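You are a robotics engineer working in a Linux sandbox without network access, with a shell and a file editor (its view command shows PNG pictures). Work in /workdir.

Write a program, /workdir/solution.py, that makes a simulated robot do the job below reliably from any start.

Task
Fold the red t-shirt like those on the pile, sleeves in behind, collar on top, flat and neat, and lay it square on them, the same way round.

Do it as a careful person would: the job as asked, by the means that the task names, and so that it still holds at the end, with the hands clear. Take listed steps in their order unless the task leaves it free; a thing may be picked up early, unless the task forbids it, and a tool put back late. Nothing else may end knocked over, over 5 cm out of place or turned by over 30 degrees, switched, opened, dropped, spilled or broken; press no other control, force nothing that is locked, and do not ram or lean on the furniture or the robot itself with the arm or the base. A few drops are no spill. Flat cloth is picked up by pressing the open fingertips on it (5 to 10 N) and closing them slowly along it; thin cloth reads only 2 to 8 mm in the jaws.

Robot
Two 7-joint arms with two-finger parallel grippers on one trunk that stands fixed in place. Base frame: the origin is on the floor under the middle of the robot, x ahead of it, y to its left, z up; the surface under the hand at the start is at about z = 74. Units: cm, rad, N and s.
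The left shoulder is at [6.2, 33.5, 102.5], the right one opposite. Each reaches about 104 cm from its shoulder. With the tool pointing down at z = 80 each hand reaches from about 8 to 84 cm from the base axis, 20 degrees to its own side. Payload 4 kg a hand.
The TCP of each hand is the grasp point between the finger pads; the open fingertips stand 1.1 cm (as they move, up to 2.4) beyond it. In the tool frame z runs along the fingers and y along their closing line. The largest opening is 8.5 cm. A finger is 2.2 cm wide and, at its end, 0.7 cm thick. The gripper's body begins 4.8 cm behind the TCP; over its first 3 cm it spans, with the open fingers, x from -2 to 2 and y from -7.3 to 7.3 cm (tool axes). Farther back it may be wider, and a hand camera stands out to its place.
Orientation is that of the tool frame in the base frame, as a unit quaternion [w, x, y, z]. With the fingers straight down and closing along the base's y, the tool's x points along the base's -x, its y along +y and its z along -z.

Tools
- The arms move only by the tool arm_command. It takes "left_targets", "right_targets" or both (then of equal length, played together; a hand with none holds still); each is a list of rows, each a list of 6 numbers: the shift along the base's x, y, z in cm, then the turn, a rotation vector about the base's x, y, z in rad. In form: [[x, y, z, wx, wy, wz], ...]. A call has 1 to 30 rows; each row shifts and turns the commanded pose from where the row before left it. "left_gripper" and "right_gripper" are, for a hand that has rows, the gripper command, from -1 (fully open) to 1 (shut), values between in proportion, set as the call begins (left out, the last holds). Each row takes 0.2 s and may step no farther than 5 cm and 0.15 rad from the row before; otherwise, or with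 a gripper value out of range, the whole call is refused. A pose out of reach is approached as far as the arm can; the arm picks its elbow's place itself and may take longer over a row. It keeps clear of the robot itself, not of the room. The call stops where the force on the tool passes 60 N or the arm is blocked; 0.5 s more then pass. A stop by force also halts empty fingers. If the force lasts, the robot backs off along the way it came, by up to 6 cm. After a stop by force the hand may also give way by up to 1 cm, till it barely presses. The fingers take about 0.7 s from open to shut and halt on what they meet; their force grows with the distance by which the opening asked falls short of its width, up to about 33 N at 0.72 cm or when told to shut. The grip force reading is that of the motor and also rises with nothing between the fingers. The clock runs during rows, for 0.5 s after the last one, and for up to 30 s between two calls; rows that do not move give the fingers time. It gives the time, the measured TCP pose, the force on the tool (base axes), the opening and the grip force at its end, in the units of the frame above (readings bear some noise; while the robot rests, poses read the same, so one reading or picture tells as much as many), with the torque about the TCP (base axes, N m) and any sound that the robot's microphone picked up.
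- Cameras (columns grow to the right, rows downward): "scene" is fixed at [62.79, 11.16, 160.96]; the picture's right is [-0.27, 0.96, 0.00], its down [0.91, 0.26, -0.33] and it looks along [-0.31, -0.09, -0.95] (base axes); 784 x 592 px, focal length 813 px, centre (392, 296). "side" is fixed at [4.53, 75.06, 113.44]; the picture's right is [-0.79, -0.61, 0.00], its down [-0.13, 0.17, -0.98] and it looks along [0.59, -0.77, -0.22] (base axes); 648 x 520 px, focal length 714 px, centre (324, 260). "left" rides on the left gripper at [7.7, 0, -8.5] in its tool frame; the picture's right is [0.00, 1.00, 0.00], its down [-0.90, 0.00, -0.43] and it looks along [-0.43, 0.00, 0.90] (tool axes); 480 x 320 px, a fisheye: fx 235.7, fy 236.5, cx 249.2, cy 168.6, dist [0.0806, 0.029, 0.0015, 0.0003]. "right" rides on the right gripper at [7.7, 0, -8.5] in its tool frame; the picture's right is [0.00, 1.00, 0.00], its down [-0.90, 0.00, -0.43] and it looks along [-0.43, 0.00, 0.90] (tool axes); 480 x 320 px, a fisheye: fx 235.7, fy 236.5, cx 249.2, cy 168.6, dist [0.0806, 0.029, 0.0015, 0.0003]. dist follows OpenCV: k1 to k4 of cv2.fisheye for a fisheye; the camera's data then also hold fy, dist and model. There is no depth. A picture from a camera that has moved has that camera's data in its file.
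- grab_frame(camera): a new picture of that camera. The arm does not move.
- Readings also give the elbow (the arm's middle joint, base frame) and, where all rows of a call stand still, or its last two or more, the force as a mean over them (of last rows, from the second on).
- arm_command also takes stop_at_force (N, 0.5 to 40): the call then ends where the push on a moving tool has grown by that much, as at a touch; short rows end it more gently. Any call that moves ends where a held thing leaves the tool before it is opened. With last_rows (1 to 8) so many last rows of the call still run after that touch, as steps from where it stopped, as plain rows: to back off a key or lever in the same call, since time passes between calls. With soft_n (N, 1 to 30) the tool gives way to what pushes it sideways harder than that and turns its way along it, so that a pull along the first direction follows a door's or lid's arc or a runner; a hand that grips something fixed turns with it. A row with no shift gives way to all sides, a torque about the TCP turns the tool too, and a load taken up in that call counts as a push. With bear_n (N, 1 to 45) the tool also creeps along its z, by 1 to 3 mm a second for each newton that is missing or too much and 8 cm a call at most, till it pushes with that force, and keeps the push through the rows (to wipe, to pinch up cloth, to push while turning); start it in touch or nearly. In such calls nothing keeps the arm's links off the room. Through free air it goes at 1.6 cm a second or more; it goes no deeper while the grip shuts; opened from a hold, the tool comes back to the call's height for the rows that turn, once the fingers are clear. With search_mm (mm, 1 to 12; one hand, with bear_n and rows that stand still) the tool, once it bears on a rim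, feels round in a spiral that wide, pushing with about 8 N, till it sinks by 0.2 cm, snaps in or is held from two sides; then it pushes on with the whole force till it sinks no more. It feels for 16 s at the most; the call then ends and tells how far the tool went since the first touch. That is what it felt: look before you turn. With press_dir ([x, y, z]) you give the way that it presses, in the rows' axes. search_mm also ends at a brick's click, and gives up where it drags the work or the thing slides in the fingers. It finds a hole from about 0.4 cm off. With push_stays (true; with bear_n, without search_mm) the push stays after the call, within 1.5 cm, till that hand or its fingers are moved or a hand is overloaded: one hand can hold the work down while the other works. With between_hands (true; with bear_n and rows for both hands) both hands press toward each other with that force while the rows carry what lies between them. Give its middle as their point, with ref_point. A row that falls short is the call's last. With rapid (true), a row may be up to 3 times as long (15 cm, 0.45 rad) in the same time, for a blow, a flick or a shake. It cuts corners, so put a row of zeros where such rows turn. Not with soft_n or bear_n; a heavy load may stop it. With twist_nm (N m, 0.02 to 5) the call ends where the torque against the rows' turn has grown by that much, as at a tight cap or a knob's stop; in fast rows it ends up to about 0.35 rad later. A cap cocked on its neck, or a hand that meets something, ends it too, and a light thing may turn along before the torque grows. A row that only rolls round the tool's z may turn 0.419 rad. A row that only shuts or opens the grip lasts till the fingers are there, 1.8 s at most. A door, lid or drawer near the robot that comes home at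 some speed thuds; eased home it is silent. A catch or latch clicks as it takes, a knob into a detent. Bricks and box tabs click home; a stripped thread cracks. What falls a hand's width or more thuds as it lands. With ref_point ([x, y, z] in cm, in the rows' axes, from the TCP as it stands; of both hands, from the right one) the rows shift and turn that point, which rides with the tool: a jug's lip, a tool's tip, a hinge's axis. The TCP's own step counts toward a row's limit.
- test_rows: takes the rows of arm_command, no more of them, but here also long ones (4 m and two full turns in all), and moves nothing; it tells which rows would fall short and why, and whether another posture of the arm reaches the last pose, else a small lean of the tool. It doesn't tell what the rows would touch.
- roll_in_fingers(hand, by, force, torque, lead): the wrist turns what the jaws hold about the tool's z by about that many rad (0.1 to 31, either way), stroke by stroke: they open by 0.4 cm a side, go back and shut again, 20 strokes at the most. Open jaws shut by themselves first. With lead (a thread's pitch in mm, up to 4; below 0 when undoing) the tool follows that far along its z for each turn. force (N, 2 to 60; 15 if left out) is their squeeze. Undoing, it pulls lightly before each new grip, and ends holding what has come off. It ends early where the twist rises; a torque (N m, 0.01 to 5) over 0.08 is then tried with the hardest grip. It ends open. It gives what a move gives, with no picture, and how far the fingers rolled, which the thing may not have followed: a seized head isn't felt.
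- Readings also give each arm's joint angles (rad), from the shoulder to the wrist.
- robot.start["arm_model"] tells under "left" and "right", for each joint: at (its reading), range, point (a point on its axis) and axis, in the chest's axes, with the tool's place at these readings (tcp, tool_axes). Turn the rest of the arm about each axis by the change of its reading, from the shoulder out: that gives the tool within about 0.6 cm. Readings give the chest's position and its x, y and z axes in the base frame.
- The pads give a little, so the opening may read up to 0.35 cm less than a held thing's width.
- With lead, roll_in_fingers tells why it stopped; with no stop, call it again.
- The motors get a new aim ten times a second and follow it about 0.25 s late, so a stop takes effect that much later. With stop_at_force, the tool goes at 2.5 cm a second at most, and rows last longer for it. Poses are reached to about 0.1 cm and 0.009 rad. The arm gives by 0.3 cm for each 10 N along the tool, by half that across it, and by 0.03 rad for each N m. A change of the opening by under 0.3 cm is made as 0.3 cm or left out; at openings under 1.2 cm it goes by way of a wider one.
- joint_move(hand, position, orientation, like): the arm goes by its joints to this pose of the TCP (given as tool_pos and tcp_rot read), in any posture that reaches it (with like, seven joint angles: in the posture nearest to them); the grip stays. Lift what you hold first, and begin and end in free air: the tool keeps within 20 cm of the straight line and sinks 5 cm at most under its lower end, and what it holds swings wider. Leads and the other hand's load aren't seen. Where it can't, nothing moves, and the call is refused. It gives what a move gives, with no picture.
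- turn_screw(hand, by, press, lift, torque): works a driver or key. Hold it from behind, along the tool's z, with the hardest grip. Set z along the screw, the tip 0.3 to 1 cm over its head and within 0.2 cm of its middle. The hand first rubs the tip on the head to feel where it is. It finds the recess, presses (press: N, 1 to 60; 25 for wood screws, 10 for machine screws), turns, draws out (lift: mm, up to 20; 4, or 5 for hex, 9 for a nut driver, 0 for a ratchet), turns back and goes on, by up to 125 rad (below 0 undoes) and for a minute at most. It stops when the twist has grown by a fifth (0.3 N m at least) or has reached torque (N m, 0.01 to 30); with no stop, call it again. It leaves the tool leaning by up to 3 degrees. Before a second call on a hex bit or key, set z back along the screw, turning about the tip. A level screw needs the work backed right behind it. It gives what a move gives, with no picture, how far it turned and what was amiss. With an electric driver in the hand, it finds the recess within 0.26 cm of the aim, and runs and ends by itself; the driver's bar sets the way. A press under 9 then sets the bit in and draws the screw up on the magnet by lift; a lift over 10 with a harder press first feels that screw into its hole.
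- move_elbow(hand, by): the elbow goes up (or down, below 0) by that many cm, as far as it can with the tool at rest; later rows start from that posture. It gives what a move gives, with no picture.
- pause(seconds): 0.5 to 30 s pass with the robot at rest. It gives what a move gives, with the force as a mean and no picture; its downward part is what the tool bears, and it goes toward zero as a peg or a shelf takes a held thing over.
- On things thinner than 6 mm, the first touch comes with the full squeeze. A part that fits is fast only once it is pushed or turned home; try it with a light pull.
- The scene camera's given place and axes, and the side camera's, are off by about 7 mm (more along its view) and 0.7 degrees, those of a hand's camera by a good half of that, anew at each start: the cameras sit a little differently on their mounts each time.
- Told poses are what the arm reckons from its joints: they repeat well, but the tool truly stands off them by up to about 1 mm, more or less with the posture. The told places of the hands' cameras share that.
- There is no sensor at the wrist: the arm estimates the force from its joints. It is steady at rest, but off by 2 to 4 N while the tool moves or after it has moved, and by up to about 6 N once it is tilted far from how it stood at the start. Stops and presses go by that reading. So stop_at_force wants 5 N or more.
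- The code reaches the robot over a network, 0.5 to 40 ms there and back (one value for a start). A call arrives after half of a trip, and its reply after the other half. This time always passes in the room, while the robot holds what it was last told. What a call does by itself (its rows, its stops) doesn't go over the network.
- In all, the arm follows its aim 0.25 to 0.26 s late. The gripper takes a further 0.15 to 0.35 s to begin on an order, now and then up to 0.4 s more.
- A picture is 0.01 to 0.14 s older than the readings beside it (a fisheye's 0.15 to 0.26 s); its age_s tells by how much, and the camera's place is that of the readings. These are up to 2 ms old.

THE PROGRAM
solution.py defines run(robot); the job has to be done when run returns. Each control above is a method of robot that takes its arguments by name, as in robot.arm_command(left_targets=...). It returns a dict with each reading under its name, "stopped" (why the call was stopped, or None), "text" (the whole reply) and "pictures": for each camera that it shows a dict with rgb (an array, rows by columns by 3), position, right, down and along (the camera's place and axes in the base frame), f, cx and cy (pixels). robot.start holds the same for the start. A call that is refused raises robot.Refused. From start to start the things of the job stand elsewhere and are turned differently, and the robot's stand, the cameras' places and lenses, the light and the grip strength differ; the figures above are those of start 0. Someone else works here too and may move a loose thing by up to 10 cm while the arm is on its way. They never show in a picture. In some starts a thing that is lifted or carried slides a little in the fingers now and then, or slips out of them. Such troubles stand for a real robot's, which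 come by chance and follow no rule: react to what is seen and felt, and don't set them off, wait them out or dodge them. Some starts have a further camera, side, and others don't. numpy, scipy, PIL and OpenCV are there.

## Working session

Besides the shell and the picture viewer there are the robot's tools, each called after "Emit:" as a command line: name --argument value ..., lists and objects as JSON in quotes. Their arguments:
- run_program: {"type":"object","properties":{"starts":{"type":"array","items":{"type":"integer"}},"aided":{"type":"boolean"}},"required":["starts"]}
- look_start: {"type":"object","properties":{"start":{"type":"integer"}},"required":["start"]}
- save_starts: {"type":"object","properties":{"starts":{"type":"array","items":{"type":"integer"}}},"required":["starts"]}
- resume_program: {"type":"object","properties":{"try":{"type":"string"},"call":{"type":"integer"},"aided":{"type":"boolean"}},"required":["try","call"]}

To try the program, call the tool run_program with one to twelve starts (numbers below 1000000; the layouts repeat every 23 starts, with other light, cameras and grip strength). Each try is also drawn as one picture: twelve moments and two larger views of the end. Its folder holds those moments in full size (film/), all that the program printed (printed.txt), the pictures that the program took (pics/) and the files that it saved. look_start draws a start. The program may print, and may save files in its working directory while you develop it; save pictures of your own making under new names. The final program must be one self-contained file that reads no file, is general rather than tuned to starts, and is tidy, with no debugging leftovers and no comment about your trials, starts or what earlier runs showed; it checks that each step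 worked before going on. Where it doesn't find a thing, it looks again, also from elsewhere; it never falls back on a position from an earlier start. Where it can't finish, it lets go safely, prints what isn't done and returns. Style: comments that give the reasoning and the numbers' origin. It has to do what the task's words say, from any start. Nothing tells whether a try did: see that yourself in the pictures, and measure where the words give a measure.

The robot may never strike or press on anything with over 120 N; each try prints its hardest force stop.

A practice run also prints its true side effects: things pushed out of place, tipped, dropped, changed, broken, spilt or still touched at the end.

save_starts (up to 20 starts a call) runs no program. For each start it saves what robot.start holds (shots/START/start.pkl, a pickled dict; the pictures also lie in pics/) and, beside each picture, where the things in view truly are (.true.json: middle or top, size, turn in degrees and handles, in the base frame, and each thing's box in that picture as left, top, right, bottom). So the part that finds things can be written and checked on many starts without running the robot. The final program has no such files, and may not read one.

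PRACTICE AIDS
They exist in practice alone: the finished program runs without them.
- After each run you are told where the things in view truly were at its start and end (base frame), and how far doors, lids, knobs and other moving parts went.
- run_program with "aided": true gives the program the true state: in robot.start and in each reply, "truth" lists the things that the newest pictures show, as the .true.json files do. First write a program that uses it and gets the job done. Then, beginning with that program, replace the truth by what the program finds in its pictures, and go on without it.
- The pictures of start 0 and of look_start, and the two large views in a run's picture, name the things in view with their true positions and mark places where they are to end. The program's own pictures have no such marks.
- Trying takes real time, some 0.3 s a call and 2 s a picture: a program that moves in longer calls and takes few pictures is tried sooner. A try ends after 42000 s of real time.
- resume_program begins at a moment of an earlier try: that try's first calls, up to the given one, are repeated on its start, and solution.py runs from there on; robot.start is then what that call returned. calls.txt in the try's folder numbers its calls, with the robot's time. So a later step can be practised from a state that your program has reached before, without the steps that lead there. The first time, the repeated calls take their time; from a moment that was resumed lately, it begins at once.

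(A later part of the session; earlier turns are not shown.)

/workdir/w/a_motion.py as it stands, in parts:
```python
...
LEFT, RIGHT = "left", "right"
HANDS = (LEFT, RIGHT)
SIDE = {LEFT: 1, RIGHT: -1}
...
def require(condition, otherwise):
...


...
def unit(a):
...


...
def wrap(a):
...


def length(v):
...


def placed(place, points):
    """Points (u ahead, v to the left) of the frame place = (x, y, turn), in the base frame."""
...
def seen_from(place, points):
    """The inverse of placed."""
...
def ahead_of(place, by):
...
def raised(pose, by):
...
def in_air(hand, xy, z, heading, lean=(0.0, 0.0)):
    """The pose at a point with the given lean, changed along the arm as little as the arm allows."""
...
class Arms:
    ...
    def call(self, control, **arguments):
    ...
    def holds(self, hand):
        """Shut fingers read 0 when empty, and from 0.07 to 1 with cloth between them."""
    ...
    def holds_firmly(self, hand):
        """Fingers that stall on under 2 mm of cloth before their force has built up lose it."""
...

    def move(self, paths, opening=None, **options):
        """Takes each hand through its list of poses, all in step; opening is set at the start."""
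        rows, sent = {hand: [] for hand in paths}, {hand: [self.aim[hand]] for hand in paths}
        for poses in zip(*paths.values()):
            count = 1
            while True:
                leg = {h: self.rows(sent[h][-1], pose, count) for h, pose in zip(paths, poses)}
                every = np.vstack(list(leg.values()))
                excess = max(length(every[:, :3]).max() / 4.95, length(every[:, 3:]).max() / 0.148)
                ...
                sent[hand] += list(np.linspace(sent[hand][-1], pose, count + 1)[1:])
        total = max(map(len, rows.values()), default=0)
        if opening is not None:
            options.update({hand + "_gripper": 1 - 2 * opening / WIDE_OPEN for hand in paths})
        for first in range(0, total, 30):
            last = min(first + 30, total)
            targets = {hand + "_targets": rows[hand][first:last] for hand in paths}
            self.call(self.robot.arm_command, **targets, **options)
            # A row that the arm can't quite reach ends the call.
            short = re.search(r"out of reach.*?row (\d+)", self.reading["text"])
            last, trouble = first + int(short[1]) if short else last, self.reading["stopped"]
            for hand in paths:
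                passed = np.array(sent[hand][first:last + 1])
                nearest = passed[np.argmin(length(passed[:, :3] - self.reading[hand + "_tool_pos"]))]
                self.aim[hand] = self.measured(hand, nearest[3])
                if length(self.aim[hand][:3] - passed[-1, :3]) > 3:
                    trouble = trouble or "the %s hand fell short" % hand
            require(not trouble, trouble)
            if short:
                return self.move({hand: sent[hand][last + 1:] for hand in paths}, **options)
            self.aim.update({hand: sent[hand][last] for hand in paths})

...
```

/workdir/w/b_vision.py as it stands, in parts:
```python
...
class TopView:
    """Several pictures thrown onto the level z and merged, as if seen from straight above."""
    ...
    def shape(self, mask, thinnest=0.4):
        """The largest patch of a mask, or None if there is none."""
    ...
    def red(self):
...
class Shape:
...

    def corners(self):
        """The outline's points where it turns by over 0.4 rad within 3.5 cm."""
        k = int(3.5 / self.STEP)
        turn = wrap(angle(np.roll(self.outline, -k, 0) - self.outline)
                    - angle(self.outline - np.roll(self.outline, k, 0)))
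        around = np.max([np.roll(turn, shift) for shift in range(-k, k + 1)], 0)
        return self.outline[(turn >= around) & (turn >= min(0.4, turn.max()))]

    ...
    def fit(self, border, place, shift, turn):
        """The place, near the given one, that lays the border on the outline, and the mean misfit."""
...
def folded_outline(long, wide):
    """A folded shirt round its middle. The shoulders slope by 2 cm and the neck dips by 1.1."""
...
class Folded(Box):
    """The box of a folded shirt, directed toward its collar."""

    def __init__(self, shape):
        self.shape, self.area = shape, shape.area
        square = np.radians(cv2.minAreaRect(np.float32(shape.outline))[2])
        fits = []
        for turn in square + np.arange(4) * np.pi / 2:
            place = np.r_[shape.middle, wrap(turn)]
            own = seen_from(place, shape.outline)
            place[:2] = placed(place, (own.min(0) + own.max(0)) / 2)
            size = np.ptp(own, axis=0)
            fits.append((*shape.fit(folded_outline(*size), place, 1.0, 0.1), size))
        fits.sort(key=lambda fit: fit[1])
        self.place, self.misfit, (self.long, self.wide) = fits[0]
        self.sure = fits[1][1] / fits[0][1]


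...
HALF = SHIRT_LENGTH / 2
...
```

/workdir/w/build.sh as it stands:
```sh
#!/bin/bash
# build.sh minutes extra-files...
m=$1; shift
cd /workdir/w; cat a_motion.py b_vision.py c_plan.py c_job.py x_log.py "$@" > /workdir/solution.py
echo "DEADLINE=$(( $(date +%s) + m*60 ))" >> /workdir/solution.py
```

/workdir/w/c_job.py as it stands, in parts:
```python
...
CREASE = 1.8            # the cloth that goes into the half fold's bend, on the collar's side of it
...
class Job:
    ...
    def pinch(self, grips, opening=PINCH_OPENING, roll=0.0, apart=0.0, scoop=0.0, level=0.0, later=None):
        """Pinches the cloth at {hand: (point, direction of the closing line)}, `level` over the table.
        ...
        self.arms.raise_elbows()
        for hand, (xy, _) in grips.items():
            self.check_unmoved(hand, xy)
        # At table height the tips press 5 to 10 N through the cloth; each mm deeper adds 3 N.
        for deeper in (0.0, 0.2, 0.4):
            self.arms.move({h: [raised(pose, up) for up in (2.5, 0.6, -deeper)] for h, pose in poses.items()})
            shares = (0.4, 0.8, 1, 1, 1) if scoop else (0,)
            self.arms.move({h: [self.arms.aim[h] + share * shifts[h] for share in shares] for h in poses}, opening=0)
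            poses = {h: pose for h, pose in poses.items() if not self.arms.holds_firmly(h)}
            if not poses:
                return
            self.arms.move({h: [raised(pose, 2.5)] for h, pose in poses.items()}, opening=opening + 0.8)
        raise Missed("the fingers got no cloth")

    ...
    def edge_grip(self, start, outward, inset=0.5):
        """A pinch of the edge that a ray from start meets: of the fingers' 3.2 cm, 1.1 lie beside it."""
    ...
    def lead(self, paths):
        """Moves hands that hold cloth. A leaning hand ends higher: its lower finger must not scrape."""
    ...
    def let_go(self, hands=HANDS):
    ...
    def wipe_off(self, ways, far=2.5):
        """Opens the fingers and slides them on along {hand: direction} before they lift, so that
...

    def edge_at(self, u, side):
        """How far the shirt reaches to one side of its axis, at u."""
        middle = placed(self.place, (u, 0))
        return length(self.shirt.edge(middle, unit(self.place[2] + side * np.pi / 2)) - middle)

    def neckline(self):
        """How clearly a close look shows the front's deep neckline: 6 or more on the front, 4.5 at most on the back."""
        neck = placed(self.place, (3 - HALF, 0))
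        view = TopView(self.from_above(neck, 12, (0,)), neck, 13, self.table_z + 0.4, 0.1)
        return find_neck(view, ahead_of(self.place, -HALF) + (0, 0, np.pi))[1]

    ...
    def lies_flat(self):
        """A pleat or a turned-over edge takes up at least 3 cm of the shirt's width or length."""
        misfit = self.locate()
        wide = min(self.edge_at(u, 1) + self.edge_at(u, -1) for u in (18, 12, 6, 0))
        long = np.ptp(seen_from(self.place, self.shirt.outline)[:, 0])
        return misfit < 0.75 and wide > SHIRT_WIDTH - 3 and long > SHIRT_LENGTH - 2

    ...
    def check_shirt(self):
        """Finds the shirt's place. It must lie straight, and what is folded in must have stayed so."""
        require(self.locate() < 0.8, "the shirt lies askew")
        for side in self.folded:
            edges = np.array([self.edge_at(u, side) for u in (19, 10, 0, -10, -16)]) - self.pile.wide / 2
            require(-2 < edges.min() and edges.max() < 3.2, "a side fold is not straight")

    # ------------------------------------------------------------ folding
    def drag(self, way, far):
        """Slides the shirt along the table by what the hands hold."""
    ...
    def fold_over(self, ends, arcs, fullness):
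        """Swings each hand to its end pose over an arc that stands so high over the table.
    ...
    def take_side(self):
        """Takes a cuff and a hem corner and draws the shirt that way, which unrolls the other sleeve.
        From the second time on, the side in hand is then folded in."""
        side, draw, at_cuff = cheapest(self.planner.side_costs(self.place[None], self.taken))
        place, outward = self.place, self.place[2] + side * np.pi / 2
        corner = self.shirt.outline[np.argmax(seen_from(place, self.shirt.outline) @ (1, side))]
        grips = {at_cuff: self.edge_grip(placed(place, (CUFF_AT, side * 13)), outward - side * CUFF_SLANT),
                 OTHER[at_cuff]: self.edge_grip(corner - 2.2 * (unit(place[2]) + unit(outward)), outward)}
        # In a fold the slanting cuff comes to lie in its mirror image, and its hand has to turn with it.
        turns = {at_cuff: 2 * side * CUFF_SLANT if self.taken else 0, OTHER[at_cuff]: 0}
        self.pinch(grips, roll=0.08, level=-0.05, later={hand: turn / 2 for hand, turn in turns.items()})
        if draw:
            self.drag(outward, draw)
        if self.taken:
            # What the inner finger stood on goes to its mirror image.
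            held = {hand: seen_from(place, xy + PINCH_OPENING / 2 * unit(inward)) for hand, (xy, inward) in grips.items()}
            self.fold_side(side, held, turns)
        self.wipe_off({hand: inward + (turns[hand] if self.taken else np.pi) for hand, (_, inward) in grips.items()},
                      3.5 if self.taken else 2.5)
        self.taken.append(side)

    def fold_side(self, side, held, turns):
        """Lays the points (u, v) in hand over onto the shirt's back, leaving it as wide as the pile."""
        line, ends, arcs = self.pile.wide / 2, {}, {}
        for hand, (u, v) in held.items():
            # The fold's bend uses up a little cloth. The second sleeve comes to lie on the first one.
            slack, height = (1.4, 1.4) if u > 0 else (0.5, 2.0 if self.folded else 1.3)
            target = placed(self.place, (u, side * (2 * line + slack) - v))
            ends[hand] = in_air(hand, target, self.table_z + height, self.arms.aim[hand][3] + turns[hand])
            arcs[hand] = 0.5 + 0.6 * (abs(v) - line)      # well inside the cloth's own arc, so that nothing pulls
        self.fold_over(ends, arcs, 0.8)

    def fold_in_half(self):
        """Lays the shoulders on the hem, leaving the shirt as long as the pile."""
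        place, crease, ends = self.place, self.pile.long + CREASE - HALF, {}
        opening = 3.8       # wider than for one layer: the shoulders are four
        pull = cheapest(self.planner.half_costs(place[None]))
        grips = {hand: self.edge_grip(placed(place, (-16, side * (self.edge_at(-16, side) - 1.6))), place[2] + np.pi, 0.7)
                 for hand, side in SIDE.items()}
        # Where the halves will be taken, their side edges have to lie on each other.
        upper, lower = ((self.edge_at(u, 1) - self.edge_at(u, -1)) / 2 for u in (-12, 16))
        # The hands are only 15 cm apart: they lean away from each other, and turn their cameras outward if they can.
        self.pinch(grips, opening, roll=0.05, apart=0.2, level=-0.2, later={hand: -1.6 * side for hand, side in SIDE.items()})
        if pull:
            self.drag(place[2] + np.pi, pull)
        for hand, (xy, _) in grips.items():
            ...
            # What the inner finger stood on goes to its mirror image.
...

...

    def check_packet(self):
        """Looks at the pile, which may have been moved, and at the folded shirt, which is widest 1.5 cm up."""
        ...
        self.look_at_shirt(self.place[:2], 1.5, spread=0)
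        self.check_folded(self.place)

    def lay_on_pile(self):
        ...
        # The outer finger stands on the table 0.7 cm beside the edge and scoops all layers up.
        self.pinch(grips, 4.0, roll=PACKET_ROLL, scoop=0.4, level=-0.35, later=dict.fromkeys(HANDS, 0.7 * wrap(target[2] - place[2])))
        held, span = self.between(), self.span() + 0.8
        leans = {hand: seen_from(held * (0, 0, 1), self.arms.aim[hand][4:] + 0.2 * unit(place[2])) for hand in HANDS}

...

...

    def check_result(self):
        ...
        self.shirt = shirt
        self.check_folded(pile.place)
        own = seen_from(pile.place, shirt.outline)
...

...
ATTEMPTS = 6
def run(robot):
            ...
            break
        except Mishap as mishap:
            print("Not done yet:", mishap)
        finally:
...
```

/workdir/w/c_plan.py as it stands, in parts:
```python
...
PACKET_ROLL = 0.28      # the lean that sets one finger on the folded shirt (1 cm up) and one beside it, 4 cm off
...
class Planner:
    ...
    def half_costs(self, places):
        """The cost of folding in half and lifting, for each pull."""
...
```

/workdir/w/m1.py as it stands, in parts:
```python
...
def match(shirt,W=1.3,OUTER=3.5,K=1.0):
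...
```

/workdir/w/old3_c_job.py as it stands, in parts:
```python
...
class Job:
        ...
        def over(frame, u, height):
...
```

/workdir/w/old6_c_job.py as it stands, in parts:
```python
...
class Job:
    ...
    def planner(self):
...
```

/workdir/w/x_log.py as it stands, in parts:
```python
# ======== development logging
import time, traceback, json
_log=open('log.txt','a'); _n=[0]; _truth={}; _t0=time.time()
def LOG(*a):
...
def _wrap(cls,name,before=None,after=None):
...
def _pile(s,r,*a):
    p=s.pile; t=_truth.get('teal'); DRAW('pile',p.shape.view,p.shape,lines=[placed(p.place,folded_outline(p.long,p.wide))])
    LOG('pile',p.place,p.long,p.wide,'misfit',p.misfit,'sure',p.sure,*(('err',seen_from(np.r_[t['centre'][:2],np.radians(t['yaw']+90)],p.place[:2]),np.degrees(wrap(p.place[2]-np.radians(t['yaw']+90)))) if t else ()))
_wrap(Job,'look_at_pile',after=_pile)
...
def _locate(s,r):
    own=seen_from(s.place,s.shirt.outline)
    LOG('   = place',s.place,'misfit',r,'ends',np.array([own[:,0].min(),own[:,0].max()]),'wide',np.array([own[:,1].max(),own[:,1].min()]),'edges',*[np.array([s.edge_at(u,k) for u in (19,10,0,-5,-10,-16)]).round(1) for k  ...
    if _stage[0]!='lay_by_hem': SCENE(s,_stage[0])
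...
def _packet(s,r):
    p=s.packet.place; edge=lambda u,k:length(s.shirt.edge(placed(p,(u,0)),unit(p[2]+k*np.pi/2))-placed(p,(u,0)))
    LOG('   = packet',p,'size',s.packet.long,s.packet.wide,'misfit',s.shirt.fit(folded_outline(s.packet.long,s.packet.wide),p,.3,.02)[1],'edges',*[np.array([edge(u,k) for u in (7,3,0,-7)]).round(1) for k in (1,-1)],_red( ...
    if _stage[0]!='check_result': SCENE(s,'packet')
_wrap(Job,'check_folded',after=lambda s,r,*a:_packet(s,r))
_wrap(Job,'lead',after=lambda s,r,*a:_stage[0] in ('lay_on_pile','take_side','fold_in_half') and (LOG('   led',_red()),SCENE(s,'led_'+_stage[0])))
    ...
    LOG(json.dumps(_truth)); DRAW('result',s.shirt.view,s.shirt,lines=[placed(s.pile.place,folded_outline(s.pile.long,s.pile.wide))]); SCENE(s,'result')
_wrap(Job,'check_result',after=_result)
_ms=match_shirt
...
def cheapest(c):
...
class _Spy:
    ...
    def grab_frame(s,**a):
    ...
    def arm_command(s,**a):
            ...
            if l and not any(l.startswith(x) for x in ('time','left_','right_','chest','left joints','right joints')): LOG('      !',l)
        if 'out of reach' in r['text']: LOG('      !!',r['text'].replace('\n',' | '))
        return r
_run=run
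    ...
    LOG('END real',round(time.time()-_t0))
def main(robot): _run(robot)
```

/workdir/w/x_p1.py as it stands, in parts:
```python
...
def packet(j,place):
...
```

View /workdir/w/s.png

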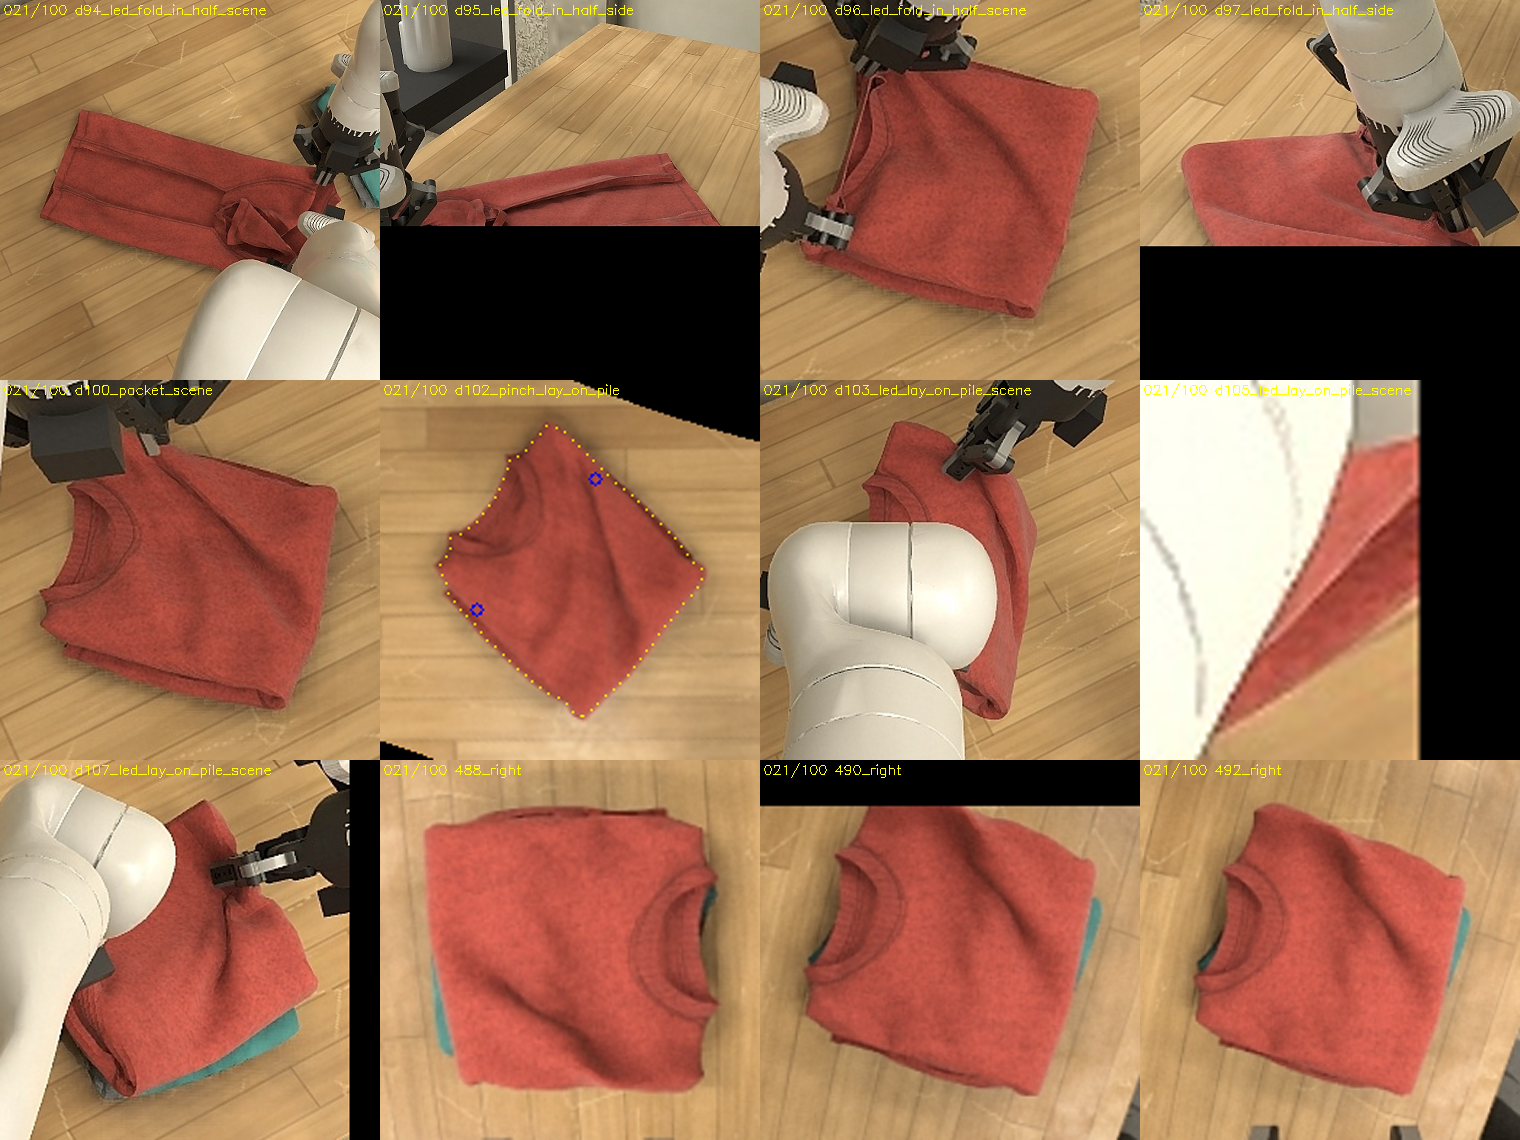

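```bash
cd /workdir; python3 - <<'E'
import re,glob
n=0
for f in ['runs/021_start95/log.txt','runs/021_start128/log.txt','runs/021_start92/log.txt']:
    L=open(f).read().split('\n')
    for i,l in enumerate(L):
        if l.startswith('   got') and any(float(g)<7 for g in re.findall(r'\(\S+, (\S+),',l)):
            T=[x for x in L[i-3:i+6] if x.startswith('  t=')]
            print(f[5:17],l.strip(),' || '.join(re.search(r'dt=\S+ rows=\d+',x)[0]+(' LEFT-TOOL' if 'left the tool' in x else '')+' '+' '.join(a+'%s/%s'%(w,g) for a,w,g in re.findall(r'([LR]) \[.*? w=(\S+) g=(\S+)',x)) for x in T[1:5]))
E
grep -B3 -A1 'left the tool' runs/021_start95/log.txt | cut -c1-260 | grep -v '^ *!' | head -12
```

```text
021_start95/ got (0.68, 4.0, 0.0) dt=1.3 rows=4 R3.24/1.0 || dt=5.5 rows=1 R0.68/4.0 || dt=1.2 rows=22 LEFT-TOOL L0.52/23.8 R0.0/16.3
021_start95/ got (0.64, 3.4, 0.0) dt=1.3 rows=4 L3.28/0.9 || dt=5.5 rows=1 L0.64/3.4 || dt=5.1 rows=23 L0.28/24.0 || dt=2.5 rows=9 L0.28/24.0 R3.68/0.0
021_start95/ got (0.44, 3.7, 0.0) dt=1.3 rows=4 R3.24/0.8 || dt=5.5 rows=1 R0.44/3.7 || dt=5.0 rows=22 L0.28/23.9 R0.4/2.6 || dt=2.6 rows=4 L3.68/0.1 R3.72/0.1
021_start95/ got (0.48, 2.3, 0.0) (0.28, 23.9, 0.44) dt=1.3 rows=4 L3.28/0.3 R3.24/0.1 || dt=5.5 rows=1 L0.48/2.3 R0.28/23.9 || dt=6.6 rows=26 L0.32/23.8 R0.28/24.1 || dt=1.9 rows=4 L3.72/0.1 R3.68/0.0
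021_start95/ got (0.44, 3.3, 0.0) (0.44, 7.8, 0.0) dt=1.4 rows=4 L3.24/0.6 R3.16/0.5 || dt=5.5 rows=1 L0.44/3.3 R0.44/7.8 || dt=5.6 rows=22 L0.24/23.9 R0.44/8.2 || dt=2.7 rows=4 L3.72/0.0 R3.72/0.0
021_start95/ got (0.32, 3.9, 0.0) (0.68, 20.4, 0.0) dt=5.5 rows=1 L0.32/3.9 R0.68/20.4 || dt=1.2 rows=27 LEFT-TOOL L0.0/19.1 R0.64/19.6
021_start95/ got (0.4, 24.2, 0.0) (0.44, 3.5, 0.36) dt=1.4 rows=4 L3.2/0.0 R3.24/0.5 || dt=5.5 rows=1 L0.4/24.2 R0.44/3.5 || dt=7.3 rows=30 L0.4/23.5 R0.28/24.2 || dt=1.6 rows=2 L0.4/23.7 R0.28/23.5
021_start95/ got (0.48, 4.2, 0.08) (0.28, 23.7, 0.08) dt=1.4 rows=4 L3.2/0.2 R3.2/0.9 || dt=5.5 rows=1 L0.28/23.7 R0.48/4.2 || dt=1.6 rows=5 L0.28/23.5 R0.24/24.3 || dt=1.4 rows=1 L3.0/0.0 R3.04/0.0
021_start128 got (0.36, 37.7, 0.24) (0.48, 6.5, 0.48) dt=1.4 rows=4 L3.19/0.1 R3.25/1.0 || dt=5.5 rows=1 L0.36/37.7 R0.48/6.5 || dt=6.5 rows=30 L0.31/37.7 R0.45/5.2 || dt=3.8 rows=6 L0.31/37.9 R0.45/5.0
021_start128 got (0.28, 15.6, 0.32) (0.39, 3.9, 0.48) dt=1.3 rows=4 L3.19/0.3 R3.19/0.2 || dt=5.5 rows=1 L0.28/15.6 R0.39/3.9 || dt=7.3 rows=30 L0.28/14.7 R0.2/37.7 || dt=2.9 rows=5 L0.28/14.5 R0.2/37.9
021_start128 got (0.48, 5.7, 0.0) dt=1.3 rows=4 R3.28/1.9 || dt=5.5 rows=1 R0.48/5.7 || dt=1.3 rows=25 LEFT-TOOL R0.0/30.4 || dt=2.1 rows=4 L3.72/0.0 R3.67/0.1
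021_start92/ got (0.47, 6.1, 0.0) (0.35, 44.6, 0.3) dt=1.4 rows=4 L3.2/0.2 R3.15/0.0 || dt=5.6 rows=1 L0.47/6.1 R0.35/44.6 || dt=6.5 rows=30 L0.33/45.0 R0.33/44.6 || dt=1.0 rows=2 L0.33/44.5 R0.33/44.5
021_start92/ got (0.33, 44.8, 0.0) (0.45, 6.3, 0.38) dt=1.4 rows=4 L3.25/0.5 R3.25/0.3 || dt=5.6 rows=1 L0.33/44.8 R0.45/6.3 || dt=5.8 rows=26 L0.33/44.9 R0.45/5.5 || dt=2.1 rows=4 L3.73/0.1 R3.73/0.0
  t=82.6 dt=5.5 rows=1 real=356  R [50.45,-3.46,76.7] F[-0.9,0.9,11.8] w=0.68 g=4.0 J[0.3,0.9,-0.5,1.5,0.5,0.8,0.5] E[38,-24,128]
   got (0.68, 4.0, 0.0)
## lay_by_corners t 82.6 real 1152
  t=83.8 dt=1.2 rows=22 real=47 stopped in row 4 (right hand): the held thing left the tool; the commanded pose is now the measured one L [57.16,32.38,92.04] F[1.3,0.2,-1.0] w=0.52 g=23.8 J[-0.1,0.6,-0.1,1.5,0.1,1.1,-0.1] E[29,35,138] R [49.64,-4.46,88.96] F[-
MISHAP stopped in row 4 (right hand): the held thing left the tool; the commanded pose is now the measured one
## put_down t 83.8 real 1199
--
  t=276.8 dt=5.5 rows=1 real=267  L [34.86,15.35,76.75] F[0.9,2.6,13.0] w=0.32 g=3.9 J[0.3,0.6,-0.3,2.2,0.5,0.4,-0.6] E[29,26,137] R [49.81,-6.97,76.86] F[1.2,-0.8,9.5] w=0.68 g=20.4 J[0.4,0.8,-0.3,1.6,0.3,0.7,0.6] E[35,-23,131]
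   got (0.32, 3.9, 0.0) (0.68, 20.4, 0.0)
## lay_by_corners t 276.8 real 6062
  t=278.0 dt=1.2 rows=27 real=36 stopped in row 4 (left hand): the held thing left the tool; the commanded pose is now the measured one L [41.03,17.73,85.43] F[-2.4,0.9,-2.0] w=0.0 g=19.1 J[0.0,0.5,-0.6,2.0,0.4,0.7,-0.2] E[26,33,139] R [53.49,-5.2,85.39] F[0.6
MISHAP stopped in row 4 (left hand): the held thing left the tool; the commanded pose is now the measured one
```

```bash
cd /workdir; cat > w/h5.py <<'E'
exec(open('w/h1.py').read().split('for f in sorted')[0])
for f in sorted(sum([glob.glob('runs/%s_start*/log.txt'%b) for b in sys.argv[1:]],[])):
    for k,A in enumerate(open(f).read().split('#### attempt')[1:] or [open(f).read()]):
        L=A.split('\n'); out=[]; pl=None
        for l in L:
            if '= place' in l: pl=l
            if l.startswith('choice (') and pl:
                m=re.match(r'choice \((\S+), (\d+)',l); side=int(m[1]); w=json.loads(re.search(r'wide (\[.*?\])',pl)[1])
                out.append('%+d/%s %.1f|%.1f'%(side,m[2].ljust(2),abs(w[0 if side>0 else 1]),abs(w[1 if side>0 else 0])))
            if l.startswith('## fold_in_half') and T(pl): out.append('strip %.1f'%T(pl)[2])
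            if '= packet' in l and T(l): out.append('pk %.1f'%T(l)[2])
            if l.startswith('MISHAP') and 'force on' not in l and 'stopped in' not in l: out.append(l[7:50])
        if len(out)>2: print(f[5:8],f.split('/')[1][9:].ljust(3),k+1,'  '.join(out))
E
python3 w/h5.py 020 021
```

```text
020 70  1 +1/11 20.8|21.2  -1/13 25.0|21.4  +1/0  24.0|9.7  strip 78.3  pk 77.6  pk 81.8  forced
020 71  1 +1/13 20.9|20.6  -1/13 24.7|21.9  +1/0  21.6|9.3  strip 77.6  pk 77.9  pk 83.0  forced
020 73  1 +1/13 19.9|24.0  -1/13 24.8|20.4  +1/0  23.0|10.3  strip 76.9  pk 77.3  pk 81.9  forced
020 78  1 +1/13 20.2|20.3  -1/13 24.8|20.7  +1/0  20.0|9.3  strip 77.2  pk 77.6  pk 81.8  forced
020 79  1 +1/13 20.5|20.5  -1/13 24.9|20.8  +1/0  19.6|10.0  strip 78.2  pk 78.1  forced
020 79  2 +1/13 19.0|15.5  -1/13 24.4|19.1  +1/0  22.6|11.1  strip 77.0  pk 79.5  pk 81.6
020 80  1 +1/13 20.3|21.1  -1/13 24.9|21.4  forced
020 83  1 -1/13 21.8|22.0  +1/13 23.7|24.1  -1/0  23.6|9.6  strip 78.0  pk 78.1  pk 82.2  forced
020 85  1 +1/13 19.7|20.7  -1/13 24.5|20.1  +1/0  19.2|10.9  strip 77.9  pk 79.0  pk 81.9  forced
020 88  1 +1/11 21.1|17.8  out of reach  out of reach
020 91  1 +1/15 20.0|18.8  -1/13 24.6|20.4  +1/0  23.2|9.5  strip 77.8  pk 79.3  pk 81.6  forced
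021 100 1 +1/13 19.9|24.4  -1/13 25.2|20.1  forced
021 100 2 +1/13 19.7|23.8  -1/13 24.4|20.5  +1/0  19.3|11.0  strip 78.0  the folded shirt is not of the pile's size
021 100 3 +1/13 20.9|23.2  -1/13 24.1|21.9  +1/0  20.7|10.5  strip 77.5  pk 77.9  the folded shirt is not of the pile's size
021 104 1 -1/13 17.8|22.5  +1/13 23.5|18.6  -1/0  18.2|10.9  strip 78.8  pk 77.5  forced
021 104 2 -1/13 18.6|19.3  +1/13 24.2|18.7  -1/0  17.4|10.5  strip 77.1  pk 77.2  pk 82.2
021 105 1 +1/13 23.8|20.7  -1/13 24.9|24.6  +1/0  23.3|9.6  strip 78.2  pk 77.8  pk 81.6
021 107 1 -1/11 20.2|19.0  +1/13 24.8|20.6  -1/0  23.6|9.1  forced
021 107 2 -1/11 25.3|19.7  +1/13 24.3|25.6  -1/0  24.4|9.5  strip 77.8  pk 77.3  the folded shirt is not square
021 107 3 -1/11 21.1|21.8  +1/13 25.8|22.7  -1/0  22.9|9.1  strip 77.8
021 111 1 +1/11 21.3|18.5  the right hand fell short  the right hand fell short
021 128 2 +1/11 23.2|24.4  -1/15 24.5|23.9  +1/0  24.1|9.7  strip 77.5  the folded shirt is not square
021 134 1 +1/11 21.3|18.0  the right hand fell short  -1/13 23.9|21.5  +1/0  23.7|11.0  strip 78.9  pk 77.4  pk 81.6
021 92  1 -1/11 18.2|20.7  +1/13 23.8|18.9  -1/0  17.1|9.5  strip 77.1  pk 78.0  the folded shirt is not square
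021 95  3 +1/13 16.3|19.9  -1/13 24.3|16.5  +1/0  16.4|10.3  strip 77.9  the folded shirt is not square
021 97  1 -1/11 24.0|20.1  +1/13 24.4|24.9  -1/0  24.2|9.8  strip 77.4  pk 77.3  pk 81.7
021 98  1 +1/13 19.2|17.3  -1/11 23.4|20.1  +1/0  23.5|10.2  strip 77.1  pk 77.7  pk 81.8
021 99  1 +1/13 20.5|18.1  -1/11 19.0|22.1  +1/0  22.3|11.1  strip 77.7  pk 78.6  the folded shirt is not of the pile's size
021 99  2 +1/13 19.6|23.3  -1/13 24.6|20.1  +1/0  19.5|9.7  strip 78.1  pk 77.7
```

```bash
cd /workdir/w; python3 - <<'E'
def sub(f,*pairs):
    s=open(f).read()
    for a,b in pairs:
        assert s.count(a)==1,(f,a,s.count(a)); s=s.replace(a,b)
    open(f,'w').write(s)
sub('a_motion.py',
('def move(self, paths, opening=None, **options):','def move(self, paths, opening=None, patience=5, **options):'),
('''            # A row that the arm can't quite reach ends the call.
''','''            # A row that the arm can't quite reach ends the call; a few such rows are passed over.
'''),
('''                if length(self.aim[hand][:3] - passed[-1, :3]) > 3:''','''                if length(self.aim[hand][:3] - passed[-1, :3]) > 3 or short and not patience:'''),
('''for hand in paths}, **options)
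            self.aim.update''','''for hand in paths}, None, patience - 1, **options)
            self.aim.update'''),
)
sub('b_vision.py',
('''    """The box of a folded shirt, directed toward its collar."""

    def __init__(self, shape):
        self.shape, self.area = shape, shape.area
        square = np.radians(cv2.minAreaRect(np.float32(shape.outline))[2])
        fits = []
        for turn in square + np.arange(4) * np.pi / 2:
''','''    """The box of a folded shirt, directed toward its collar; that may be known to lie `about` so."""

    def __init__(self, shape, about=None):
        self.shape, self.area, fits = shape, shape.area, []
        turns = np.radians(cv2.minAreaRect(np.float32(shape.outline))[2]) + np.arange(4) * np.pi / 2
        for turn in turns if about is None else [turns[np.argmax(np.cos(turns - about))]]:
'''),
('''            place[:2] = placed(place, (own.min(0) + own.max(0)) / 2)
            size = np.ptp(own, axis=0)
            fits.append((*shape.fit(folded_outline(*size), place, 1.0, 0.1), size))
        fits.sort(key=lambda fit: fit[1])
        self.place, self.misfit, (self.long, self.wide) = fits[0]
        self.sure = fits[1][1] / fits[0][1]
''','''            place[:2] = placed(place, (own.min(0) + own.max(0)) / 2)
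            fits.append(shape.fit(folded_outline(*np.ptp(own, axis=0)), place, 1.0, 0.1))
        self.place, self.misfit = min(fits, key=lambda fit: fit[1])
        self.long, self.wide = np.ptp(seen_from(self.place, shape.outline), axis=0)
'''),
('''    def corners(self):''','''    def sides(self, place, us):
        """How far the patch reaches to the left and to the right of a frame's axis, at each u."""
        ways, middles = unit(place[2] + np.array([1, -1]) * np.pi / 2), placed(place, [(u, 0) for u in us])
        return np.array([[length(self.edge(middle, way) - middle) for way in ways] for middle in middles])

    def corners(self):'''),
)
s=open('c_job.py').read()
old_half=s[s.index('    def fold_in_half'):s.index('    def check_packet')]
new_half='''    def hem_offsets(self, us, sides):
        """How far to the left of its place the scene camera shows the shirt, at each u where it
        shows both `sides`. Returns rows (u, offset)."""
        shot = self.arms.robot.grab_frame(camera="scene")["pictures"]["scene"]
        shirt = TopView([shot], self.place[:2], 30, self.shirt.view.z).red()
        more = -sides if shirt is None else shirt.sides(self.place, us) - sides
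        return np.c_[us, more @ (0.5, -0.5)][np.abs(more.sum(1)) < 1]

    def pull_nearer(self, far):
        """Draws the shirt toward the robot by its shoulders. If one hand has gathered more cloth
        than the other, the shirt swings about them, and its hem goes up to 3 cm aside."""
        us = np.arange(0, 19, 2)
        sides = self.shirt.sides(self.place, us)
        # What the scene camera shows before the shirt has moved is that camera's own error.
        before = self.hem_offsets(us, sides)
        self.drag(self.place[2] + np.pi, far)
        after = self.hem_offsets(us, sides)[-4:]
        if len(after):
            error = np.median(before[:, 1]) if len(before) else 0
            swing = np.median((after[:, 1] - error) / (after[:, 0] + 19))
            self.place = ahead_of(ahead_of(self.place, -19) + (0, 0, swing), 19)

    def fold_in_half(self):
        """Lays the shoulders on the hem, leaving the shirt as long as the pile."""
        place, crease, ends = self.place, self.pile.long + CREASE - HALF, {}
        opening = 3.8       # wider than for one layer: the shoulders are four
        pull = cheapest(self.planner.half_costs(place[None]))
        shoulders, upper, lower = self.shirt.sides(place, (-16, -12, 16))
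        grips = {hand: self.edge_grip(placed(place, (-16, SIDE[hand] * (wide - 1.6))), place[2] + np.pi, 0.7)
                 for hand, wide in zip(HANDS, shoulders)}
        # Where the halves will be taken, their side edges have to lie on each other.
        aside = np.clip((lower - upper) @ (0.5, -0.5), -1, 1)
        # The hands are only 15 cm apart: they lean away from each other, and turn their cameras outward if they can.
        self.pinch(grips, opening, roll=0.05, apart=0.2, level=-0.2, later={hand: -1.6 * side for hand, side in SIDE.items()})
        if pull:
            self.pull_nearer(pull)
        turn = self.place[2]
        for hand, (xy, _) in grips.items():
            pose, apart = self.arms.aim[hand], -0.2 * SIDE[hand] * unit(turn + np.pi / 2)
            # What the inner finger stood on goes to its mirror image.
            travel = 2 * (crease - seen_from(self.place, xy - pull * unit(place[2]))[0]) - opening / 2
            end = in_air(hand, placed(np.r_[pose[:2], turn], (travel, aside)), self.table_z + 2.4, pose[3] + 2 * (turn - place[2]), apart)
            # Under a hand that leans forward the cloth has to bend back, which takes up 1.5 cm per rad.
            ends[hand] = in_air(hand, end[:2] - 1.5 * (end[4:] @ unit(turn)) * unit(turn), end[2], end[3], apart)
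        # A low, flat arc rolls the upper half over without dragging the lower one along.
        self.fold_over(ends, dict.fromkeys(HANDS, 6.8), 0.5)
        self.wipe_off(dict.fromkeys(HANDS, turn))
        self.place = ahead_of(self.place, crease + self.pile.long / 2 + 1)

    def check_folded(self, turn):
        """Finds the folded shirt's box. It must be square, and of the pile's size."""
        self.packet = Folded(self.shirt, turn)
        require(self.packet.misfit < 0.5, "the folded shirt is not square")
        # The pile's rounded edges make its box read 1 cm small.
        off = np.array([self.packet.long - self.pile.long, self.packet.wide - self.pile.wide]) - 1
        require(np.abs(off).max() < 2.3, "the folded shirt is not of the pile's size")

'''
s=s.replace(old_half,new_half)
old_edge=s[s.index('    def edge_at'):s.index('    def neckline')]
s=s.replace(old_edge,'')
open('c_job.py','w').write(s)
sub('c_job.py',
('self.check_folded(self.place)','self.check_folded(self.place[2])'),
('self.check_folded(pile.place)','self.check_folded(pile.place[2])'),
('wide = min(self.edge_at(u, 1) + self.edge_at(u, -1) for u in (18, 12, 6, 0))','wide = self.shirt.sides(self.place, (18, 12, 6, 0)).sum(1).min()'),
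('''        for side in self.folded:
            edges = np.array([self.edge_at(u, side) for u in (19, 10, 0, -10, -16)]) - self.pile.wide / 2
            require(-2 < edges.min() and edges.max() < 3.2, "a side fold is not straight")
''','''        beyond = self.shirt.sides(self.place, range(-16, 20, 3)) - self.pile.wide / 2
        for side, edge in zip((1, -1), beyond.T):
            require(side not in self.folded or -2.2 < edge.min() and edge.max() < 3.2, "a side fold is not straight")
'''),
('line, ends, arcs = self.pile.wide / 2, {}, {}','line, ends, arcs = self.pile.wide / 2 - 0.2, {}, {}       # it spreads a little later on'),
('''            self.fold_side(side, held, turns)
''','''            self.fold_side(side, held, turns)
        elif UNTUCK:
            # A sleeve's end that is tucked under falls out as it is lifted, and trails out as it is set down.
            pose, inward = self.arms.aim[at_cuff], unit(grips[at_cuff][1])
            self.lead({at_cuff: [in_air(at_cuff, pose[:2] + by * inward, pose[2] + up, pose[3], pose[4:])
                                 for by, up in ((1, 4.5), (2, 2), (5.5, -0.3))]})
'''),
('''            poses = {h: pose for h, pose in poses.items() if not self.arms.holds_firmly(h)}
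''','''            weak = [h for h in poses if self.arms.holds(h) and self.arms.reading[h + "_gripper_force"] < 13]
            if RESHUT and weak:
                LOG("   weak", [(self.arms.opening(h), self.arms.reading[h + "_gripper_force"]) for h in weak])
                self.arms.move({h: [raised(self.arms.aim[h], up) for up in (0.1, 0.2, 0.3, 0.3)] for h in weak}, opening=0)
                LOG("   reshut", [(self.arms.opening(h), self.arms.reading[h + "_gripper_force"]) for h in weak])
            poses = {h: pose for h, pose in poses.items() if not self.arms.holds_firmly(h)}
'''),
('''        self.pinch(grips, 4.0, roll=PACKET_ROLL, scoop=0.4, level=-0.35, later=dict.fromkeys(HANDS, 0.7 * wrap(target[2] - place[2])))
''','''        scooping = dict(opening=4.0, roll=PACKET_ROLL, scoop=0.4, level=-0.35, later=dict.fromkeys(HANDS, 0.7 * wrap(target[2] - place[2])))
        self.pinch(grips, **scooping)
        # Both halves read 0.43 cm or more in the jaws. A hand that has only one takes hold again, farther in.
        thin = {hand: (xy + 1.1 * unit(inward), inward) for hand, (xy, inward) in grips.items() if self.arms.opening(hand) < 0.41}
        if thin:
            self.let_go(thin)
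            self.pinch(thin, **scooping)
'''),
('''        except Mishap as mishap:
            print("Not done yet:", mishap)''','''        except (Mishap, ValueError, IndexError) as mishap:      # the last two: an outline that made no sense
            print("Not done yet:", mishap)'''),
)
sub('x_log.py',
(",'sure',p.sure",""),
("*[np.array([s.edge_at(u,k) for u in (19,10,0,-5,-10,-16)]).round(1) for k in (1,-1)]","*s.shirt.sides(s.place,(19,10,0,-5,-10,-16)).T.round(1)"),
("s.shirt.fit(folded_outline(s.packet.long,s.packet.wide),p,.3,.02)[1]","s.packet.misfit"),
("_wrap(Job,'check_folded',after=lambda s,r,*a:_packet(s,r))","""def _always(name,log):
    f=getattr(Job,name)
    def g(s,*a):
        try: return f(s,*a)
        except Mishap: raise
        finally:
            if not isinstance(sys.exc_info()[1],_Late): log(s,None)
    setattr(Job,name,g)
_always('check_folded',_packet)
_wrap(Job,'hem_offsets',after=lambda s,r,*a:LOG('   = offsets',r[:,0].astype(int),r[:,1]))
_wrap(Job,'pull_nearer',before=lambda s,*a:setattr(s,'_t',s.place[2]),after=lambda s,r,*a:LOG('   = swing',40*(s.place[2]-s._t)))"""),
("_wrap(Job,'check_result',after=_result)","_always('check_result',_result)"),
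("import time, traceback, json","import time, traceback, json, sys"),
("if 'out of reach' in r['text']: LOG('      !!',r['text'].replace('\\n',' | '))","pass"),
("def main(robot)","UNTUCK=RESHUT=False\ndef main(robot)"),
)
E
cat > x_b11.py <<'E'
SOFT=(); ATTEMPTS=2; _att=[0]
_wrap(Job,'attempt',before=lambda s:(_att.__setitem__(0,_att[0]+1),LOG('#### attempt',_att[0])))
VARIANTS={k:dict(UNTUCK=k in (0,3,7,8,12,15,19),RESHUT=k in (0,3,5,8,10,13,20)) for k in range(23)}
E
./build.sh 200 x_var.py x_b11.py; cd /workdir/w; sed -n 1,60p mock2.py | cut -c1-220
```

```text
"""stand-in robot with a drawn scene, for catching coding, reach and clearance errors"""
import pickle,json,sys,os,numpy as np,cv2,runpy
from scipy.spatial.transform import Rotation as Rot
SH={'left':np.array([6.2,33.4,102.5]),'right':np.array([6.2,-33.4,102.5])}
U=lambda a:np.array([np.cos(a),np.sin(a)])
def pl(p,pts): pts=np.array(pts,float); return p[:2]+pts[:,:1]*U(p[2])+pts[:,1:]*U(p[2]+np.pi/2)
def sym(h): return h+[(a,-b) for a,b in h[::-1]]
FLAT=sym([(-21.5,0),(-21.5,15.3),(3.3,15.3),(2.6,19.8),(11,24.2),(17.3,13),(20.3,6.4),(21.5,5.3),(19.9,0)])
PILE=sym([(-11,0),(-11,8.9),(8.8,8.9),(9.8,6.2),(11,5.1),(9.4,0)])
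cc,rr=np.meshgrid(np.arange(480.),np.arange(320.)); a=(cc-249.2)/235.7; b=(rr-168.6)/236.5; td=np.hypot(a,b)+1e-9
T=np.linspace(0,1.4,500); th=np.interp(td,T*(1+.0806*T**2+.029*T**4+.0015*T**6+.0003*T**8),T)
RAY=np.dstack([np.sin(th)*a/td,np.sin(th)*b/td,np.cos(th)])
def segd(a,b,c,d):
    t=np.linspace(0,1,12)[:,None]; return np.linalg.norm((a+(b-a)*t)[:,None]-(c+(d-c)*t)[None],axis=-1).min()
class Robot:
    class Refused(Exception): pass
    def __init__(s,n):
        s.start=pickle.load(open(f'/workdir/shots/{n}/start.pkl','rb')); s.r=dict(s.start); s.r['text']='time'; s.g={'left':8.5,'right':8.5}
        f=f'/workdir/w/scenes/{n}.pkl'
        if os.path.exists(f): d=pickle.load(open(f,'rb')); s.hull,s.pile,s.red=d['hull'],d['pile'],d['heap']
        else: s.hull=np.array([(27,-73),(97,-73),(97,63),(27,63)]); s.pile=np.array([47.5,-30.7,-.03]); s.red=pl(np.array([51,-1,0.]),[(10,-10),(3,12),(-11,3),(-6,-8)])
        s.stage=0; s.name=''; s.worst={}; s.shut={}; s.awake=0; s.last=-9; s.start['truth']=s.truth(); s.start['pictures']={}; s.pose=None; s.high=np.zeros(2)
    def truth(s): return [dict(name='red t-shirt',own_corners=[[0,0,0]]*4,neck=[0,0,0],lies_open=0,top_z=0),dict(name='folded teal t-shirt',centre=s.pile[:2].tolist(),yaw=np.degrees(s.pile[2])-90)]
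    def joint_move(s,hand,position,orientation,like):
        s.r=dict(s.r); s.r[hand+'_tool_pos']=position; s.r[hand+'_tcp_rot']=orientation; s.r[hand+'_joint angles']=like; return s.r
    def move_elbow(s,hand,by): return s.r
    def note(s,k,v):
        if v>s.worst.get(k,(-1e9,))[0]: s.worst[k]=(round(float(v),2),s.name[:9],s.r['time'])
    def limbs(s,h,p,M):
        z=M.as_matrix()[:,2]; w=p-30.95*z; d=w-SH[h]; L=np.linalg.norm(d); s.note('stretch',L); s.note('-near',-L); s.r['time']>4 and s.note('-sing',-np.linalg.norm(d-(0,0,42.1)))
        a=np.arccos(np.clip((L*L+31.45**2-42.1**2)/(2*L*31.45),-1,1)); u=d/L; v=np.array([0,0,1.])-u*u[2]; v/=np.linalg.norm(v)
        fore=u*np.cos(a)-v*np.sin(a); s.note('j6',np.arccos(fore@z))
        ax=np.cross(fore,z); x0=np.cross(z,ax); x=M.as_matrix()[:,0]
        if s.r['time']>8 and np.linalg.norm(ax)>.3: s.note('j7',abs(np.arctan2(np.cross(x0,x)@z,x0@x)))
        for q in ((7.7+2,0,-8.5),(0,6.5,-5.5),(0,-6.5,-5.5)):
            q=p+M.apply(q); s.note('-low',74-q[2])
        c=p+M.apply((8,0,-9)); hull=np.float32(s.hull)
        for q in (c,p):
            if q[0]>60 or q[1]>45: s.note('outside',-cv2.pointPolygonTest(hull,(float(q[0]),float(q[1])),True))
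        return [(p-4*z,w),(w,w-31.45*fore),(p-9*z,c-M.apply((3,0,0)))]
    def arm_command(s,**a):
        r=dict(s.r); r['stopped']=None; P={}; hs=[h for h in SH if h+'_targets' in a]; n=len(a[hs[0]+'_targets']); json.dumps(a)
        for h in SH: q=r[h+'_tcp_rot']; P[h]=[np.array(r[h+'_tool_pos'],float),Rot.from_quat(q[1:]+q[:1])]
        opened=[]
        for h in hs:
            assert len(a[h+'_targets'])==n<=30
            if h+'_gripper' in a:
                assert -1<=a[h+'_gripper']<=1; w=(1-a[h+'_gripper'])*4.25
                if w==0 and P[h][0][2]<82: s.shut[h]=P[h][0][:2]+2.4*P[h][1].apply((0,0,1))[:2]
                elif w>0 and h in s.shut: opened.append(h)
                r[h+'_gripper_width']=w if w>0 else .3
        if len(opened)==2: s.released({h:P[h][0][:2]+2.4*P[h][1].apply((0,0,1))[:2] for h in SH})
        if len(opened)==1 and s.stage==0: s.red=pl(np.r_[P[opened[0]][0][:2],s.dirn],[(2,0),(-30,7),(-42,2),(-30,-7)])
        for h in opened: del s.shut[h]
        for i in range(n):
            for h in hs:
                w=a[h+'_targets'][i]; k=3 if a.get('rapid') else 1; assert np.linalg.norm(w[:3])<=5*k and np.linalg.norm(w[3:])<=.15*k
                P[h]=[P[h][0]+w[:3],Rot.from_rotvec(w[3:])*P[h][1]]
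                if 'stop_at_force' in a:
                    top=78.2 if np.linalg.norm(P[h][0][:2]-s.pile[:2])<9 else 74
```

```bash
cd /workdir/w; grep -n -A16 'def grab_frame' mock2.py | cut -c1-240; tail -12 mock2.py | cut -c1-240
```

```text
92:    def grab_frame(s,camera):
93-        h=camera; q=s.r[h+'_tcp_rot']; M=Rot.from_quat(q[1:]+q[:1]); pos=s.r[h+'_tool_pos']+M.apply((7.7,0,-8.5))
94-        ax=M.apply([(0,1,0),(-.903,0,-.43),(-.43,0,.903)]); ray=RAY@ax; im=np.full((320,480,3),(150,145,130),np.uint8)
95-        for poly,z,col in ((s.hull,74,(200,160,110)),(pl(s.pile,PILE),77.2,(60,140,130)),(s.red,79 if s.stage>=8 else 74.4,(170,65,60))):
96-            m=np.zeros((2400,2400),np.uint8); cv2.fillPoly(m,[np.int32(np.array(poly)*10+1200)],1)
97-            t=(z-pos[2])/np.minimum(ray[...,2],-1e-3); xy=np.int32(np.clip((pos[:2]+ray[...,:2]*t[...,None])*10+1200,0,2399)); im[m[xy[...,1],xy[...,0]]>0]=col
98-        im=np.uint8(np.clip(im+np.random.randn(320,480,3)*3,0,255))
99-        return {'truth':s.truth(),'pictures':{h:dict(rgb=im,position=pos.tolist(),right=ax[0].tolist(),down=ax[1].tolist(),along=ax[2].tolist(),f=235.7,fy=236.5,cx=249.2,cy=168.6,dist=[.0806,.029,.0015,.0003],model='fisheye')}}
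100-if __name__=='__main__':
101-    for n in sys.argv[1:]:
102-        d=f'/tmp/mock/{n}'; os.system(f'rm -rf {d}; mkdir -p {d}'); os.chdir(d)
103-        r=Robot(int(n)); runpy.run_path('/workdir/solution.py')['run'](r); print(n,'st',r.stage,'aw',round(r.awake),*[f'{k}={v[0]}@{v[1]}' for k,v in r.worst.items()],*[l[6:].strip().replace(', ',',') for l in open('log.txt') if l.start
    def grab_frame(s,camera):
        h=camera; q=s.r[h+'_tcp_rot']; M=Rot.from_quat(q[1:]+q[:1]); pos=s.r[h+'_tool_pos']+M.apply((7.7,0,-8.5))
        ax=M.apply([(0,1,0),(-.903,0,-.43),(-.43,0,.903)]); ray=RAY@ax; im=np.full((320,480,3),(150,145,130),np.uint8)
        for poly,z,col in ((s.hull,74,(200,160,110)),(pl(s.pile,PILE),77.2,(60,140,130)),(s.red,79 if s.stage>=8 else 74.4,(170,65,60))):
            m=np.zeros((2400,2400),np.uint8); cv2.fillPoly(m,[np.int32(np.array(poly)*10+1200)],1)
            t=(z-pos[2])/np.minimum(ray[...,2],-1e-3); xy=np.int32(np.clip((pos[:2]+ray[...,:2]*t[...,None])*10+1200,0,2399)); im[m[xy[...,1],xy[...,0]]>0]=col
        im=np.uint8(np.clip(im+np.random.randn(320,480,3)*3,0,255))
        return {'truth':s.truth(),'pictures':{h:dict(rgb=im,position=pos.tolist(),right=ax[0].tolist(),down=ax[1].tolist(),along=ax[2].tolist(),f=235.7,fy=236.5,cx=249.2,cy=168.6,dist=[.0806,.029,.0015,.0003],model='fisheye')}}
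if __name__=='__main__':
    for n in sys.argv[1:]:
        d=f'/tmp/mock/{n}'; os.system(f'rm -rf {d}; mkdir -p {d}'); os.chdir(d)
        r=Robot(int(n)); runpy.run_path('/workdir/solution.py')['run'](r); print(n,'st',r.stage,'aw',round(r.awake),*[f'{k}={v[0]}@{v[1]}' for k,v in r.worst.items()],*[l[6:].strip().replace(', ',',') for l in open('log.txt') if l.startswit
```

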